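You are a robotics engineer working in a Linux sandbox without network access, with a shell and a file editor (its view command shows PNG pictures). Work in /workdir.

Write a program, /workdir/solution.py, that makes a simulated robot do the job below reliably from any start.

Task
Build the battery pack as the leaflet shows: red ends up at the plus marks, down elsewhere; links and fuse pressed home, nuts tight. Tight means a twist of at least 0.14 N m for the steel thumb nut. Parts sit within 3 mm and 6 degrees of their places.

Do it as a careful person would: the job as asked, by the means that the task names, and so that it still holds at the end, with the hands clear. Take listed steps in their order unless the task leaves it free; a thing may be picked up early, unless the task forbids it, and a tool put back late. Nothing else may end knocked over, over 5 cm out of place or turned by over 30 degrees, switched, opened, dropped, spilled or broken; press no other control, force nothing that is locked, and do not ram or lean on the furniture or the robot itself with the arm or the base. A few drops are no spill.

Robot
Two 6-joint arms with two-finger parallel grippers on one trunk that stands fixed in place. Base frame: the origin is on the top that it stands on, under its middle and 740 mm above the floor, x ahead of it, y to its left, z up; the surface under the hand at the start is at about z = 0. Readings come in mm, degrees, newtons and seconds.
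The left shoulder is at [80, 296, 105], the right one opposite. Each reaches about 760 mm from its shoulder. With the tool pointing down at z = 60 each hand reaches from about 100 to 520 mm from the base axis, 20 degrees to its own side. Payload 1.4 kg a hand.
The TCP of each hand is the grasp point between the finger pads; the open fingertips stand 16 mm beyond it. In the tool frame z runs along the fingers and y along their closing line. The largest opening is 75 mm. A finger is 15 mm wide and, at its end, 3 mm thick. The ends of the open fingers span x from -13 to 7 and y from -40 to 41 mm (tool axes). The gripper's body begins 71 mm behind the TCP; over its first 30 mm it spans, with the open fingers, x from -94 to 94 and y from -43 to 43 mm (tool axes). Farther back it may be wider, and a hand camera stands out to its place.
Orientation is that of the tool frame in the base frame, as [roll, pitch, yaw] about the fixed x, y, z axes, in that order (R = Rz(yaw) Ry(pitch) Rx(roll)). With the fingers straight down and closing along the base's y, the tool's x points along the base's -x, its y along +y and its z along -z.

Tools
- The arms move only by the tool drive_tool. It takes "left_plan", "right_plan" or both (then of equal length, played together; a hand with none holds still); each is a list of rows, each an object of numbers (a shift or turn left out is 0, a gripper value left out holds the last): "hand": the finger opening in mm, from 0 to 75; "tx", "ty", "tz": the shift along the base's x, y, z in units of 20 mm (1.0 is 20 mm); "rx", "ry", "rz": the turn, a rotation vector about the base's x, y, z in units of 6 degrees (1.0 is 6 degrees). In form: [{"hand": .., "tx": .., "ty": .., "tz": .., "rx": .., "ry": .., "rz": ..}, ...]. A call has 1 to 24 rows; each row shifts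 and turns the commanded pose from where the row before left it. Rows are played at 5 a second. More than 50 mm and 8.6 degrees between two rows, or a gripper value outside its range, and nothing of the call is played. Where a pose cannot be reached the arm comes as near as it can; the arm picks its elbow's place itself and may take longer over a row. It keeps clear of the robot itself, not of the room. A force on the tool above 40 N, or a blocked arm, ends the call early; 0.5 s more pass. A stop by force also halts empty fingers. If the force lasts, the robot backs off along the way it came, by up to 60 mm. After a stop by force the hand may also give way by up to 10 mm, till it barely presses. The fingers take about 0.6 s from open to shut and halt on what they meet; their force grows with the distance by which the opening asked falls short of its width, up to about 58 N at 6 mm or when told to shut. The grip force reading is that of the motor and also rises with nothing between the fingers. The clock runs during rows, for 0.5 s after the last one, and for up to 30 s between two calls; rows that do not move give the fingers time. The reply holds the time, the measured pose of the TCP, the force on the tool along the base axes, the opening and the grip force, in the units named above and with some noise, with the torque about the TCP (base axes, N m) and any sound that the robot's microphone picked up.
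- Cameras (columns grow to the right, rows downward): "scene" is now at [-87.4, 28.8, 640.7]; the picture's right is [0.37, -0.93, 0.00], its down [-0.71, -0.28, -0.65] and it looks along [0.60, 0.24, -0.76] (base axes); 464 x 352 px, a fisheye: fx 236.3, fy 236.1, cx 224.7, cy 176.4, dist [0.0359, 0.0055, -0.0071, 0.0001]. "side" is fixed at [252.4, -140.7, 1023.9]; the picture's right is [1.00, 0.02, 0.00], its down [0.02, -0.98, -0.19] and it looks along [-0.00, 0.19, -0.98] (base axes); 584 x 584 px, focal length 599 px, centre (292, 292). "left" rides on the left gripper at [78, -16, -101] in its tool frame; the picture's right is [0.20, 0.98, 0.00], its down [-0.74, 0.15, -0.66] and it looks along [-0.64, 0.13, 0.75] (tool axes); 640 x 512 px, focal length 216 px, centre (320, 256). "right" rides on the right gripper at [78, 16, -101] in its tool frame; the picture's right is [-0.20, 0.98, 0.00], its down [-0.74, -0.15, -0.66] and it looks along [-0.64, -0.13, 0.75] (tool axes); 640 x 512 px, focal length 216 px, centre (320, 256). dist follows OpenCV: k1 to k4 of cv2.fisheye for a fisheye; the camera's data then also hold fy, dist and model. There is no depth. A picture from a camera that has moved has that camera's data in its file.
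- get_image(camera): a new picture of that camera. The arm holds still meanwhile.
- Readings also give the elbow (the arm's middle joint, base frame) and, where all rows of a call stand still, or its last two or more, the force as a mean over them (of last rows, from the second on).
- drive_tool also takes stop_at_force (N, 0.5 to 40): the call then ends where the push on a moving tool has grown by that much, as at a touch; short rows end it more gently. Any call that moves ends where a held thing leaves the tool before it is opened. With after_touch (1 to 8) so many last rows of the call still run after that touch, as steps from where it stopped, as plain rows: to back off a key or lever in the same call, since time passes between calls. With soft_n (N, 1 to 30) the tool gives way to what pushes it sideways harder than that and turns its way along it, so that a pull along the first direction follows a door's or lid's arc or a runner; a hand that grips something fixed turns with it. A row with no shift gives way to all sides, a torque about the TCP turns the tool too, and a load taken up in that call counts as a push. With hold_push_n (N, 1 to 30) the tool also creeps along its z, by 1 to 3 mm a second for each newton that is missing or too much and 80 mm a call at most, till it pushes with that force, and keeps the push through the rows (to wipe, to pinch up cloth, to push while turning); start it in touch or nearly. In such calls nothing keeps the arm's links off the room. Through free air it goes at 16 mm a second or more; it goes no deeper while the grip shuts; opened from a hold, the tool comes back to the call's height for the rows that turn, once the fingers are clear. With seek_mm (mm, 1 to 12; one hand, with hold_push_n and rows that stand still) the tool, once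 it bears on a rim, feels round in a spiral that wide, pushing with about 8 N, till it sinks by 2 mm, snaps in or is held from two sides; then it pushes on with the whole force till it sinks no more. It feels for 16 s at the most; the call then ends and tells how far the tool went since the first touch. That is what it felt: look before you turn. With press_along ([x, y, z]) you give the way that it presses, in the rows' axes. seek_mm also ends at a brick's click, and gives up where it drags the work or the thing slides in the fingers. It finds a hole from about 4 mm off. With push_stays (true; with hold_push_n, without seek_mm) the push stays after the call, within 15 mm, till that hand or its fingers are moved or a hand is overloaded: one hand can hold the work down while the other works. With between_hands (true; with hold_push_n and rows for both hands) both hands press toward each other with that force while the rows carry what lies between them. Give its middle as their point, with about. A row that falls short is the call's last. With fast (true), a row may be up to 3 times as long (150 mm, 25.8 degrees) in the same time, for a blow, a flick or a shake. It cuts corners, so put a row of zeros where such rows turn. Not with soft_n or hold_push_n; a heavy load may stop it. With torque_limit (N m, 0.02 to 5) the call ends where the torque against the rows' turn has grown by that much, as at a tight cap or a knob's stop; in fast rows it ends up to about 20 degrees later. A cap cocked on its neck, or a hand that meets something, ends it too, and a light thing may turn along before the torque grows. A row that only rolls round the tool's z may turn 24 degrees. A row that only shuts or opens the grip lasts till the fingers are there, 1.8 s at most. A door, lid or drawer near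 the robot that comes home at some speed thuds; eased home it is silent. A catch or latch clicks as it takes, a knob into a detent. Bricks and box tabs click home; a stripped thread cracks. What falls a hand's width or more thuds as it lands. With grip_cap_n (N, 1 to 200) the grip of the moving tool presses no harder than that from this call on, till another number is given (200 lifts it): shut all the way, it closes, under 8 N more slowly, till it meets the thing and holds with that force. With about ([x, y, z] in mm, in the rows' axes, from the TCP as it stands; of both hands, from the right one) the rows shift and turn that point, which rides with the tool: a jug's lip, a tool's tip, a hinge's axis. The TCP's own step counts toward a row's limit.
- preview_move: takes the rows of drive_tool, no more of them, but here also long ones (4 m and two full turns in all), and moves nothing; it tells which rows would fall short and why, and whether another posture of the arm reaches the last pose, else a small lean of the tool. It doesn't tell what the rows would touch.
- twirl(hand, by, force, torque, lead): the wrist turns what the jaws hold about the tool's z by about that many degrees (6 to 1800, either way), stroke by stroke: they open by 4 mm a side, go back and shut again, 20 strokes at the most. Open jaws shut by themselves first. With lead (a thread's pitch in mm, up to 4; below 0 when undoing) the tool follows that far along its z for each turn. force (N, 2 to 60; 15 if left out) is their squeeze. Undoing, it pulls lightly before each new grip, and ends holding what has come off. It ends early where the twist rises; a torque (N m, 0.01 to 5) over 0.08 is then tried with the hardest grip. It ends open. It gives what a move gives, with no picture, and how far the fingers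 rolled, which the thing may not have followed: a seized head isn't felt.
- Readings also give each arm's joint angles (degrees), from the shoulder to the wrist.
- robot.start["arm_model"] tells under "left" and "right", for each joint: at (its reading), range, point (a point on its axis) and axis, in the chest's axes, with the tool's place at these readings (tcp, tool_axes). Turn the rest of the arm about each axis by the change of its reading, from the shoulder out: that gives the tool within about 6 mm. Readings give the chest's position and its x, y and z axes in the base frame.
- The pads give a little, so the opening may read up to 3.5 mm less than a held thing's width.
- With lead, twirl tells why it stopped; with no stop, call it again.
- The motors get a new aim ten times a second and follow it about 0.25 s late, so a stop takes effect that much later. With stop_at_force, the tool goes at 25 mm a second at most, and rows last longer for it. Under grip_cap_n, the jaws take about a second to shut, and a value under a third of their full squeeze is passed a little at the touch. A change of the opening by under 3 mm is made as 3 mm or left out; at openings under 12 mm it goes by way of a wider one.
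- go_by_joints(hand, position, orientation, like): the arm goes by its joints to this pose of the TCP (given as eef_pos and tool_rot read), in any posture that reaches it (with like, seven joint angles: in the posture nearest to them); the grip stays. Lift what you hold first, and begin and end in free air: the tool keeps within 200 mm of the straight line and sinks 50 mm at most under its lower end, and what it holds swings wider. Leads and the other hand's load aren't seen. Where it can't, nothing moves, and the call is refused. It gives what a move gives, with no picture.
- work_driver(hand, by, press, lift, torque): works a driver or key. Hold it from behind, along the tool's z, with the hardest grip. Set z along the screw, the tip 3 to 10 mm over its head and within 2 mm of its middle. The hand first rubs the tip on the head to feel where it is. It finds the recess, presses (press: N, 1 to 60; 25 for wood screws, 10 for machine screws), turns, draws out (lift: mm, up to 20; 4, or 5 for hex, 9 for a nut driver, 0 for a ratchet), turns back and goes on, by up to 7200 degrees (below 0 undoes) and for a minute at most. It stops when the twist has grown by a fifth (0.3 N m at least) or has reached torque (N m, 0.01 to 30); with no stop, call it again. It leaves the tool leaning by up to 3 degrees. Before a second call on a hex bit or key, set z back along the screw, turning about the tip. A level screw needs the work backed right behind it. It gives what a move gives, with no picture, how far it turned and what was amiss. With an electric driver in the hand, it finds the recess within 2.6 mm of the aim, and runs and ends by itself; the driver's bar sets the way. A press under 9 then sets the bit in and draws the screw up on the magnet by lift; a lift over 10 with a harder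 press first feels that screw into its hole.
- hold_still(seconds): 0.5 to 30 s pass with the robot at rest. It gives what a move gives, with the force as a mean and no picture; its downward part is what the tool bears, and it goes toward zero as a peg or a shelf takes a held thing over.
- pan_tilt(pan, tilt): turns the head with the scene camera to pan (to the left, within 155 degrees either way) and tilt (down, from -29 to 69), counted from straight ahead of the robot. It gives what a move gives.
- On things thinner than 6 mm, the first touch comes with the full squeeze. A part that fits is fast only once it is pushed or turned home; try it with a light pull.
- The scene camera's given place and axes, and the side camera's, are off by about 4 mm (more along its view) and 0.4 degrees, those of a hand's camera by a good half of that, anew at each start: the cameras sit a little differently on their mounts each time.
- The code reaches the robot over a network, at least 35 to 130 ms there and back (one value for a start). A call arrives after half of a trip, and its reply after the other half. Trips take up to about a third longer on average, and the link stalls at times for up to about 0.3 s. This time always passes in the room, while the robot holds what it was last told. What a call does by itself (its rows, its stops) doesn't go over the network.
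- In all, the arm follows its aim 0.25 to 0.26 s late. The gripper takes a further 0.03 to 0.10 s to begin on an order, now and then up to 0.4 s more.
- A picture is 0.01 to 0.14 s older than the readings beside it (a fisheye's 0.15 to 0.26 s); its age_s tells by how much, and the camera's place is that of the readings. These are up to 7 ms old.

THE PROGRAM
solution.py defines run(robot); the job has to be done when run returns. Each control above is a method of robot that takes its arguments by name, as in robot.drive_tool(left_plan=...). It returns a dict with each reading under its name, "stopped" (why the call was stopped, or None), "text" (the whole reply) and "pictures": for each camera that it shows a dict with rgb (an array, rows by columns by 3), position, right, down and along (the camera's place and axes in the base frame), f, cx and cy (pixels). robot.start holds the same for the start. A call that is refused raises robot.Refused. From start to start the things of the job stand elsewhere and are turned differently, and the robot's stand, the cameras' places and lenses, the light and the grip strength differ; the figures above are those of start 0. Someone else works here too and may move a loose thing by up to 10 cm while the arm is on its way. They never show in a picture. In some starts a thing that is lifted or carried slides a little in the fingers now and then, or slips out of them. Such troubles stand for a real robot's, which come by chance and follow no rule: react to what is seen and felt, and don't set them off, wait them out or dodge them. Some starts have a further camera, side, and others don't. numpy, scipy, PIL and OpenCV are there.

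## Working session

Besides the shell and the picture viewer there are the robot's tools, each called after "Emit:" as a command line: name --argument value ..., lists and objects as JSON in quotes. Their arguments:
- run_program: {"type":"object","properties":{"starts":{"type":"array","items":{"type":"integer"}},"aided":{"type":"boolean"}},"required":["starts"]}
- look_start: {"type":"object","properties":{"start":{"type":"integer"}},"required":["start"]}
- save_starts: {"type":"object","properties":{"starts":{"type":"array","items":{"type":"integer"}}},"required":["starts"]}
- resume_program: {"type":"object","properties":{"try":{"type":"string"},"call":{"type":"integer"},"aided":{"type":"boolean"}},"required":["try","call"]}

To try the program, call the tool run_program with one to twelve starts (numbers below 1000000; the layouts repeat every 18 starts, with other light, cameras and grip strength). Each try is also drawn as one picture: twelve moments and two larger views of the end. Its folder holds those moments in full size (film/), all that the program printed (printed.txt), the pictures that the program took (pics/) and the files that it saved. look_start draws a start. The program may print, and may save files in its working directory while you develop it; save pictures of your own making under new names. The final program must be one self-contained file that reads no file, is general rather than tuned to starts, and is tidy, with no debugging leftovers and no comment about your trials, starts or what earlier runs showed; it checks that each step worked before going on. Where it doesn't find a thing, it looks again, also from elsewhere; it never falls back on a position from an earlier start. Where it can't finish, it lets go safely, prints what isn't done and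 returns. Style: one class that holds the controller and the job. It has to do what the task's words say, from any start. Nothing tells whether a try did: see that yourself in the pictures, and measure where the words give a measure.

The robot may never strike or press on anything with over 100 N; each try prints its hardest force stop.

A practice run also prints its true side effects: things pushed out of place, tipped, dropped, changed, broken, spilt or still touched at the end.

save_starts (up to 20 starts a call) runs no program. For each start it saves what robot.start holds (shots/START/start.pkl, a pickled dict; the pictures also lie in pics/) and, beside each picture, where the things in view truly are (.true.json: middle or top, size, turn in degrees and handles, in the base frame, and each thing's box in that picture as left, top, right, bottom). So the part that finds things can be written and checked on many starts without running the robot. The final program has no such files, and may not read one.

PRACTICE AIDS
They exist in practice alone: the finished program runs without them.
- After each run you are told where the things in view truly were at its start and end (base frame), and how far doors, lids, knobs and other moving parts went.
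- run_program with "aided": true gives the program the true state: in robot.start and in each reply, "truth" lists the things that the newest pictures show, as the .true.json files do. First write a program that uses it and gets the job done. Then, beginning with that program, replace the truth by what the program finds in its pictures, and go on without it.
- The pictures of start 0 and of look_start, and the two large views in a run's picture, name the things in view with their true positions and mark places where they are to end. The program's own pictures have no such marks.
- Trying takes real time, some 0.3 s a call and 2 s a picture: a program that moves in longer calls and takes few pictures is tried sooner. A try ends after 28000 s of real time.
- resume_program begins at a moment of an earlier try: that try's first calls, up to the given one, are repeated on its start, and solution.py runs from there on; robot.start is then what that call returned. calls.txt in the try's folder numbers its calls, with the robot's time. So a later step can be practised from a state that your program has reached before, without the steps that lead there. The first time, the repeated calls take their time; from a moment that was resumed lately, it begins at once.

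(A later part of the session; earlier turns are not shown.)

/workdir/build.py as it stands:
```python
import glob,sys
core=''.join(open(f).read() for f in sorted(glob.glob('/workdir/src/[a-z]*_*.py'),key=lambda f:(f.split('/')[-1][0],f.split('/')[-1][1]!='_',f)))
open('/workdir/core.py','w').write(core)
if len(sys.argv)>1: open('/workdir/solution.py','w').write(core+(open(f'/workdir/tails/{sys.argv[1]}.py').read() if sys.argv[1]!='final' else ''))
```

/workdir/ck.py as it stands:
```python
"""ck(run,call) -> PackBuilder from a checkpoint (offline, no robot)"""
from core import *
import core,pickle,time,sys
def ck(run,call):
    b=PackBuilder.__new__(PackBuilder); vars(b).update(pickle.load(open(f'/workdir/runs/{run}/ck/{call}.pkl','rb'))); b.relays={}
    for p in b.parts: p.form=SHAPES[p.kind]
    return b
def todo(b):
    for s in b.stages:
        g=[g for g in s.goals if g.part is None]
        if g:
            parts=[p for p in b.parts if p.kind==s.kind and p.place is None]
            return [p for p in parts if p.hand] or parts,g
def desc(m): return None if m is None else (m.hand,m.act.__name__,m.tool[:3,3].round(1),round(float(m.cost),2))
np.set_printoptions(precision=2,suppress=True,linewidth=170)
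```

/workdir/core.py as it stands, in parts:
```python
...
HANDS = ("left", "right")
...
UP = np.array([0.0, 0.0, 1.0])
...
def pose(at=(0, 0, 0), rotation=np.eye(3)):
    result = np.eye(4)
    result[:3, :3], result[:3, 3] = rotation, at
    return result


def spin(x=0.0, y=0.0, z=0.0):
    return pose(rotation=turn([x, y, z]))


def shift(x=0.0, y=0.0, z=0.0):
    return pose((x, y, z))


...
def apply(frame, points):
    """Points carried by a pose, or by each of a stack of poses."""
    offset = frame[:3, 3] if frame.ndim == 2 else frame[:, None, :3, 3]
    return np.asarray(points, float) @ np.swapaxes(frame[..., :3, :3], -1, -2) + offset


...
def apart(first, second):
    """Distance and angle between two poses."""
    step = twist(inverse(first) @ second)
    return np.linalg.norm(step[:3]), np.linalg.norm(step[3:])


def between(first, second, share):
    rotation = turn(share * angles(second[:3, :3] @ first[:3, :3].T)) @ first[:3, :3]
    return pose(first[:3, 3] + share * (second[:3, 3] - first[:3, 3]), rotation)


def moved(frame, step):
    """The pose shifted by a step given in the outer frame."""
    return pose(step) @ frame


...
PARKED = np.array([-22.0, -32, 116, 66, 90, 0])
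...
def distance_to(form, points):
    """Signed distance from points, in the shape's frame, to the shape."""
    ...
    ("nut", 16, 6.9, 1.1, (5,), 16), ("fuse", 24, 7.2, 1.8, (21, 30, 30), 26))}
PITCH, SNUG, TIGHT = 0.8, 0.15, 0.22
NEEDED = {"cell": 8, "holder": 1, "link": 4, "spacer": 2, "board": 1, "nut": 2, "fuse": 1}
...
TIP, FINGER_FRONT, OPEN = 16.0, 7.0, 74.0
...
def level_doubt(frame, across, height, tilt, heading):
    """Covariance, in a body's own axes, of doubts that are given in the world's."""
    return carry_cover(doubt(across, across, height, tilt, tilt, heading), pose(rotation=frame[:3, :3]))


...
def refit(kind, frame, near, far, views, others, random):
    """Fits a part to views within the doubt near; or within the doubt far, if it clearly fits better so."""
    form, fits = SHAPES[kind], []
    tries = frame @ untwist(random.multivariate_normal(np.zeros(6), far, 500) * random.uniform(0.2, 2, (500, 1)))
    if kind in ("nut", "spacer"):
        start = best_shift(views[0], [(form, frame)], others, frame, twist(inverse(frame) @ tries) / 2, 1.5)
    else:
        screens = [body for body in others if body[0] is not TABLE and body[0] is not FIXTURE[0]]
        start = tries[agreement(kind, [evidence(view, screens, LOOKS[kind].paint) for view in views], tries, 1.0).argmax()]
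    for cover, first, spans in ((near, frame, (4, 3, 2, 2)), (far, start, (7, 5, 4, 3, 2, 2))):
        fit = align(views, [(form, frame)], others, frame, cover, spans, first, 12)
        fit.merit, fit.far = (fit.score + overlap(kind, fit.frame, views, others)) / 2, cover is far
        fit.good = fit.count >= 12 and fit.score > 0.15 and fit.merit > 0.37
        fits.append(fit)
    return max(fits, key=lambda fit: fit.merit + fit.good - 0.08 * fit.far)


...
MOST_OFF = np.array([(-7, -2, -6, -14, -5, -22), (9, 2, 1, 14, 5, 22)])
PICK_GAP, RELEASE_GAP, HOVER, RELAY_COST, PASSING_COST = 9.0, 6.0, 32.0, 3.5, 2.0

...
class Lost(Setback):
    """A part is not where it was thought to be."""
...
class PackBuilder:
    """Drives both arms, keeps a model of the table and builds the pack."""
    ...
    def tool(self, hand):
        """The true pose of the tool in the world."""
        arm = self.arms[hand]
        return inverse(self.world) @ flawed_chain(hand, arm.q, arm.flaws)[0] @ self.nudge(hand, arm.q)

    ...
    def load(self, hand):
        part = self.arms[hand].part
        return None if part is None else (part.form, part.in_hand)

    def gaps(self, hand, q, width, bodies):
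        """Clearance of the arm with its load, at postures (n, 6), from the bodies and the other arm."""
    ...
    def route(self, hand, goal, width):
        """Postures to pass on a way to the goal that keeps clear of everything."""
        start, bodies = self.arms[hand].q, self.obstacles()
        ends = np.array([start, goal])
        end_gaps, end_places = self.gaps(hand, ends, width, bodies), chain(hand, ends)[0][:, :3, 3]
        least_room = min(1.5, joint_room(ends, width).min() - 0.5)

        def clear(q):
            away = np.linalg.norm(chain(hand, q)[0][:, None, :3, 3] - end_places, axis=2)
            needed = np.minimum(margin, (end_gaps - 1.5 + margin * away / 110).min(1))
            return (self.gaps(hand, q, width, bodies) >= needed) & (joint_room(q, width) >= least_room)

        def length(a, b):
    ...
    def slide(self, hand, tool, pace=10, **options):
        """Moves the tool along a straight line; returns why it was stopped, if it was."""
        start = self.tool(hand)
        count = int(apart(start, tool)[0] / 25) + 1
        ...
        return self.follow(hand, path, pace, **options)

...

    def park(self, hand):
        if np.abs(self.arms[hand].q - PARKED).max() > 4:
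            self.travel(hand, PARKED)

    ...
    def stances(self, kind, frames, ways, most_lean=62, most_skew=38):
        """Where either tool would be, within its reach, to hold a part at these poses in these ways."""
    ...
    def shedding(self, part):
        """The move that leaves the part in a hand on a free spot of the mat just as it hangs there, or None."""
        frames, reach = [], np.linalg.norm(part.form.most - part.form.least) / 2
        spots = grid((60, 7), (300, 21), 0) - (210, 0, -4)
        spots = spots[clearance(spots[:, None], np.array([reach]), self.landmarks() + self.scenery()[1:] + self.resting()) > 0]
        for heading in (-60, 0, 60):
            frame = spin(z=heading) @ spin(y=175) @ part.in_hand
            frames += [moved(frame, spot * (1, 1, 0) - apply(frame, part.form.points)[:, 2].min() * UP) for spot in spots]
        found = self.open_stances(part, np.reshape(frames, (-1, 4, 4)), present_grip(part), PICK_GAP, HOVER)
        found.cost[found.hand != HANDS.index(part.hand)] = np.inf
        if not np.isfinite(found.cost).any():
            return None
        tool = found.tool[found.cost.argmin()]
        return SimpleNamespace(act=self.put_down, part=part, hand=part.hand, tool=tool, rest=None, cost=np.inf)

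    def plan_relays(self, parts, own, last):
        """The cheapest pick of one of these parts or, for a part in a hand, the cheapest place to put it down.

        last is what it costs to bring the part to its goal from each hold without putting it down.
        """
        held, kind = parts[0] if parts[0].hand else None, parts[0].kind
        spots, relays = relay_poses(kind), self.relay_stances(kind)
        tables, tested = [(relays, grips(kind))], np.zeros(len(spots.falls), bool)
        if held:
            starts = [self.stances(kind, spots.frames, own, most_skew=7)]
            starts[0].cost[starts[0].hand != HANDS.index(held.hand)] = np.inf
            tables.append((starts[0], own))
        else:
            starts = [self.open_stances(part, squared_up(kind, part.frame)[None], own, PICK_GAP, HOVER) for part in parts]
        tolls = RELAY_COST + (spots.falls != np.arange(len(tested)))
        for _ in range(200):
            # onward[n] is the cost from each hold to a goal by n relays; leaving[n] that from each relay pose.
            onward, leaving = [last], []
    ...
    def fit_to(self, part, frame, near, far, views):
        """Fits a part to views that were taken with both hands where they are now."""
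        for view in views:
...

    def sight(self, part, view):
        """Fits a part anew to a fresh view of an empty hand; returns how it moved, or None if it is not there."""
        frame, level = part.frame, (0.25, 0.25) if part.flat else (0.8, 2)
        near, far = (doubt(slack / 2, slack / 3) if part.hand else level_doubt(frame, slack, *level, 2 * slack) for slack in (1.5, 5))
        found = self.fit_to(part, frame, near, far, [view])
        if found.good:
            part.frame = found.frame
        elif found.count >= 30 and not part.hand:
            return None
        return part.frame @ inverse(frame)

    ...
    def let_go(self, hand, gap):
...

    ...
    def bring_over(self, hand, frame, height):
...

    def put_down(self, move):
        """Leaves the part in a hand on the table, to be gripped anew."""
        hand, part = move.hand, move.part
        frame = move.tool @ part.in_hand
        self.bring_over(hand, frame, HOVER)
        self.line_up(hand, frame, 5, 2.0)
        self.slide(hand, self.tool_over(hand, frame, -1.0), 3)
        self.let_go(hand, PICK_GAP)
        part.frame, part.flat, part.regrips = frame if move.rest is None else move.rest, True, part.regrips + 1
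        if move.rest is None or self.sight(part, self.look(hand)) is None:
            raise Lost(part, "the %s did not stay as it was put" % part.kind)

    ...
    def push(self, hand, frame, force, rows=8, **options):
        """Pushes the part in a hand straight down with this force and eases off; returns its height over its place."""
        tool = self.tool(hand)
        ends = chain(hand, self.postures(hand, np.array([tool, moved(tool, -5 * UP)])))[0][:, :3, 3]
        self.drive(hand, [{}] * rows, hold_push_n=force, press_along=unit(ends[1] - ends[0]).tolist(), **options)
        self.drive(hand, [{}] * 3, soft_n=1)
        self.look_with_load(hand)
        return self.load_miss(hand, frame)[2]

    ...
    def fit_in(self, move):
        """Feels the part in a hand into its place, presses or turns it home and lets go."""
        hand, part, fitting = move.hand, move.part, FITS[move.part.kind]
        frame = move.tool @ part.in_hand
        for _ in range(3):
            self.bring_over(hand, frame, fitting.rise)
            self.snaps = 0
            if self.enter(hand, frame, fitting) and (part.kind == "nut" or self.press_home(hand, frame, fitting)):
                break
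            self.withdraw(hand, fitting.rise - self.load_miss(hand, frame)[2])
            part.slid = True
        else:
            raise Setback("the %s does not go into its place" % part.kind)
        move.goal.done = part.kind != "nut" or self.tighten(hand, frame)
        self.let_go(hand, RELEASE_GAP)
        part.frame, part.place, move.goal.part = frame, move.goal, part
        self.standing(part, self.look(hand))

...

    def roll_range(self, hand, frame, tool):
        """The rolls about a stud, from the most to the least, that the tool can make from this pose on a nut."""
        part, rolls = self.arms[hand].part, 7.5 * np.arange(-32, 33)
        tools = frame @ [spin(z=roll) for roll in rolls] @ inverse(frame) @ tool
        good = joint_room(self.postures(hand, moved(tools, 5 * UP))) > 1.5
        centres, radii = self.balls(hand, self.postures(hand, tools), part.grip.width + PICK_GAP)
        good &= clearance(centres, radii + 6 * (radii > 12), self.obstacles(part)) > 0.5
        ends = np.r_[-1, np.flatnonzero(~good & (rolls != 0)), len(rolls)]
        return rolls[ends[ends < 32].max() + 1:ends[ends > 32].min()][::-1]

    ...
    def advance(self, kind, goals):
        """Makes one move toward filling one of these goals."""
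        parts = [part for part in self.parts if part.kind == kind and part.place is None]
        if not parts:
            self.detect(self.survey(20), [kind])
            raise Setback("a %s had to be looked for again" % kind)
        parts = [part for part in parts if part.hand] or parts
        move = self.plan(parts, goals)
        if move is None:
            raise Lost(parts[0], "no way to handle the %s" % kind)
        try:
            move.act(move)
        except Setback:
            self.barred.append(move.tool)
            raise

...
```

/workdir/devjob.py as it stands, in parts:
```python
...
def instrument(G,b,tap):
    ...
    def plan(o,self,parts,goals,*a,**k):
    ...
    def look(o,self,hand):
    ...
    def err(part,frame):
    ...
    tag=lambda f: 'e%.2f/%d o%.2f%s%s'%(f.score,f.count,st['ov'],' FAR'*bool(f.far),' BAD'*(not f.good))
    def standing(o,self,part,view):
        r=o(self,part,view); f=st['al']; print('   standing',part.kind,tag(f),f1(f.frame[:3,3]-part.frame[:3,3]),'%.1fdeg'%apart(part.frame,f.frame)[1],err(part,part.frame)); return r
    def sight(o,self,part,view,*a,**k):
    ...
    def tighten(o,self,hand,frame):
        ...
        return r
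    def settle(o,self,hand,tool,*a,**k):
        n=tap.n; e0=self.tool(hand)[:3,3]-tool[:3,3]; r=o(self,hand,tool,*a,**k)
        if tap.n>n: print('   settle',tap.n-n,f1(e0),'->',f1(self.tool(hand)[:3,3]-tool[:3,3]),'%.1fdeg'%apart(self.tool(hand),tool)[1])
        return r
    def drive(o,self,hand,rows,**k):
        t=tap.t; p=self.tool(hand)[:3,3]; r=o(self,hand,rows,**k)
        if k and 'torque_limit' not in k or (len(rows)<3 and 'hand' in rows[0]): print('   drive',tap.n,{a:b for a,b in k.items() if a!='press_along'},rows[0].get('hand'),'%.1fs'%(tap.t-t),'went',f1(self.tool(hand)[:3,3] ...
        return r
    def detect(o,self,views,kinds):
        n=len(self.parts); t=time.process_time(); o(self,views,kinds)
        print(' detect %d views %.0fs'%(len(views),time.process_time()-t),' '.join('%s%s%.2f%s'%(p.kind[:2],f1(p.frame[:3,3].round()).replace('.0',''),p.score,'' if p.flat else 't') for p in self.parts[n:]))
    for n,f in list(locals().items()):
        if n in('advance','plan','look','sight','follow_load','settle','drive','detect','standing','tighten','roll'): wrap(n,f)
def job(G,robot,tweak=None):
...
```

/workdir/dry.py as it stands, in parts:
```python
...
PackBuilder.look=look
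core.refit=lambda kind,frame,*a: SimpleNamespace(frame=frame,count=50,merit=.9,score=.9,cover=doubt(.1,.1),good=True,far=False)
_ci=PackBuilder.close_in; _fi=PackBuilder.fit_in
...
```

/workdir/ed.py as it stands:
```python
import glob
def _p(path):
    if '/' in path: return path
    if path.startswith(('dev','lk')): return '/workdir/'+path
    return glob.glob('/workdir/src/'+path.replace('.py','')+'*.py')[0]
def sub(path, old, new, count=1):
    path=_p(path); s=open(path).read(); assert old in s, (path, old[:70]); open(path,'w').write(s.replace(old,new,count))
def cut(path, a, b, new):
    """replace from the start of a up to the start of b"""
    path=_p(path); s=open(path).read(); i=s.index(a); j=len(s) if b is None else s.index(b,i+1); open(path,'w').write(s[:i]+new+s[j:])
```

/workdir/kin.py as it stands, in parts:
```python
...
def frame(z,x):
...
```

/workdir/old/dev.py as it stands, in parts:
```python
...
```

```bash
cd /workdir && cat > /tmp/x.py <<'E'
import sys; sys.path.insert(0,'/workdir')
from ed import *
sub('b2_','0.8, 0.15, 0.22','0.8, 0.15, 0.25')
sub('c2_','''        fit.good = fit.count >= 12 and fit.score > 0.15 and fit.merit > 0.37
''','''        fit.good = fit.count >= 12 and fit.score > 0.15 and fit.merit > 0.37
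        fit.absent = fit.count >= 35 and fit.merit < 0.24
''')
sub('e4_','''        elif found.count >= 30 and not part.hand:
''','''        elif found.absent and not part.hand:
''')
sub('e1_','''        ends = np.array([start, goal])
''','''        if goal is PARKED and not self.surveyed:
            bodies = [body for body in bodies if self.gaps(hand, start[None], width, [body])[0] > -12]
        ends = np.array([start, goal])
''')
cut('e1_','''    def settle(''','''    def park(''','''    def ease_off(self, hand):
        """Lets the tool give way till it presses on nothing."""
        self.drive(hand, [{}] * 3, soft_n=1)

    def settle(self, hand, tool, across=0.5, along=1.0, point=(0, 0, TIP)):
        """Nudges the tool, against the friction of the joints, till a point of it is this near across and in height.

        Returns whether something is in the way.
        """
        before = np.inf
        for _ in range(6):
            now = self.tool(hand)
            miss = apply(now, point) - apply(tool, point)
            size = np.linalg.norm(miss)
            if np.hypot(*miss[:2]) < across and abs(miss[2]) < along and apart(now, tool)[1] < 0.4 + across / 2:
                break
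            if size > max(3 + along, 0.8 * before) and before > 3 + along:
                self.ease_off(hand)
                return True
            if self.slide(hand, between(now, tool, 1 if size > 2.5 else 0.65)):
                return apart(self.tool(hand), tool)[0] > 2 * across + 1
            before = size
        return False

''')
sub('e4_','''        self.drive(hand, [{}] * 3, soft_n=1)
''','''        self.ease_off(hand)
''')
sub('d_','PICK_GAP, RELEASE_GAP, HOVER, RELAY_COST, PASSING_COST = 9.0, 6.0, 32.0, 3.5, 2.0','PICK_GAP, RELEASE_GAP, HOVER, DROP, RELAY_COST, PASSING_COST = 9.0, 6.0, 32.0, 2.0, 3.5, 2.0')
sub('e3_','self.stances(kind, spots.frames, own, most_skew=7)','self.stances(kind, moved(spots.frames, DROP * UP), own, most_skew=7)')
sub('e3_','''            frame = spin(z=heading) @ spin(y=175) @ part.in_hand
            frames += [moved(frame, spot * (1, 1, 0) - apply(frame, part.form.points)[:, 2].min() * UP) for spot in spots]
''','''            frame = spin(z=heading) @ spin(y=175) @ part.in_hand
            height = DROP + max(TIP, -apply(frame, part.form.points)[:, 2].min())
            frames += [moved(frame, (x, y, height)) for x, y, _ in spots]
''')
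sub('e4_','''        frame = move.tool @ part.in_hand
        self.bring_over(hand, frame, HOVER)
''','''        frame = moved(move.tool @ part.in_hand, -DROP * UP)
        self.bring_over(hand, frame, HOVER + DROP)
''')
cut('e4_','''        move.goal.done = part.kind != "nut"''','''    def roll_range''','''        fast = self.snaps > 0 or part.kind == "nut"
        tight = part.kind != "nut" or self.tighten(hand, frame)
        self.let_go(hand, RELEASE_GAP)
        seated = self.seated(part, frame, self.look(hand))
        if not seated and not fast:
            raise Lost(part, "the %s does not sit in its place" % part.kind)
        part.frame, part.place, move.goal.part, move.goal.done = frame, move.goal, part, seated and tight

    def seated(self, part, frame, view):
        """Whether a view leaves no doubt that a part that was let go sits at this pose."""
        found = self.fit_to(part, frame, level_doubt(frame, 0.4, 1, 1, 1), level_doubt(frame, 0.5, 5, 3, 2), [view])
        return not found.absent and not (found.good and found.frame[2, 3] - frame[2, 3] > 3)

''')
sub('e5_','''        parts = [part for part in parts if part.hand] or parts
''','''        strays = [part for part in parts if distance_to(self.base, part.frame[None, :3, 3] * (1, 1, 0) + 20 * UP)[0] < 5]
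        parts = [part for part in parts if part.hand] or strays or parts
''')
s=open('/workdir/devjob.py').read()
s=s.replace("def standing(o,self,part,view):\n        r=o(self,part,view); f=st['al']; print('   standing',part.kind,tag(f),f1(f.frame[:3,3]-part.frame[:3,3]),'%.1fdeg'%apart(part.frame,f.frame)[1],err(part,part.frame))","def seated(o,self,part,frame,view):\n        r=o(self,part,frame,view); f=st['al']; print('   standing',r,part.kind,tag(f),f1(f.frame[:3,3]-frame[:3,3]),'%.1fdeg'%apart(frame,f.frame)[1],err(part,frame))").replace("'standing','tighten'","'seated','tighten'")
open('/workdir/devjob.py','w').write(s)
E
python /tmp/x.py; echo '{"*":[4,4,1,4,2,1,2,1]}' > mix.json; python build.py all; cat > /tmp/a.py <<'E'
import sys; sys.path.insert(0,'/workdir')
from ck import *
import json
from PIL import Image
for run,c in (('023_start37',1147),('023_start40',549),('023_start40',587),('023_start38',1111),('023_start39',553),('023_start40',1151),('023_start42',710),('023_start44',390)):
    b=ck(run,c); t=time.time(); print(run,todo(b)[0][0].kind,desc(b.plan(*todo(b))),round(time.time()-t,1))
start=pickle.load(open('shots/43/start.pkl','rb'))
b=PackBuilder(SimpleNamespace(start=start)); b.world=shift(287.5,-105.4)
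for h in HANDS: print(b.route(h,PARKED,75))
E
python /tmp/a.py
```

```text
023_start37 fuse ('right', 'put_down', array([  30. , -329.8,   17.8]), 8.86) 2.0
023_start40 link ('right', 'hand_over', array([-15.7, -15.2, 182.6]), 4.16) 2.1
023_start40 link ('left', 'hand_over', array([ -10.9, -133.3,  211. ]), 4.13) 1.1
023_start38 nut ('right', 'put_down', array([-90.8, -89. ,  30.8]), 12.8) 2.5
023_start39 link ('right', 'put_down', array([-242.9,  240.5,   20.2]), 7.88) 1.7
023_start40 nut ('right', 'put_down', array([-86.7, -93.9,  33.5]), 12.43) 2.3
023_start42 link ('right', 'put_down', array([-106.9,  100.4,   28.9]), 8.01) 1.6
023_start44 cell ('left', 'put_down', array([-179.1, -149.5,   60.2]), 7.75) 3.4
[array([-22., -32., 116.,  66.,  90.,   0.])]
[array([-22., -32., 116.,  66.,  90.,   0.])]
```

```bash
cd /workdir && cat > /tmp/x.py <<'E'
import sys; sys.path.insert(0,'/workdir')
from ed import *
sub('e1_','''        before = np.inf
''','''        before, strain = np.inf, 0.0
''')
sub('e1_','''            if size > max(3 + along, 0.8 * before) and before > 3 + along:
''','''            strain += size * (size > max(3, 0.75 * before))
            if strain > 9:
''')
E
python /tmp/x.py; python build.py all; timeout 550 python dry.py 2 2>&1 | tail -12
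```

```text
  File "/workdir/core.py", line 2387, in advance
    move.act(move)
    ~~~~~~~~^^^^^^
  File "/workdir/dry.py", line 31, in fit_in
    def fit_in(self,m): self.robot.frame=m.goal.frame; return _fi(self,m)
                                                              ~~~^^^^^^^^
  File "/workdir/core.py", line 2286, in fit_in
    seated = self.seated(part, frame, self.look(hand))
  File "/workdir/core.py", line 2294, in seated
    return not found.absent and not (found.good and found.frame[2, 3] - frame[2, 3] > 3)
               ^^^^^^^^^^^^
AttributeError: 'types.SimpleNamespace' object has no attribute 'absent'
```

```bash
cd /workdir && sed -i 's/good=True,far=False/good=True,far=False,absent=False/' dry.py; (timeout 550 python dry.py 2 2>&1 | tail -12 | grep -v "is built") & (timeout 550 python dry.py 3 2>&1 | tail -12 | grep -v "is built"); wait
```

```text
3 sim 1341 calls 573 cpu 56
2 sim 1331 calls 550 cpu 68
```

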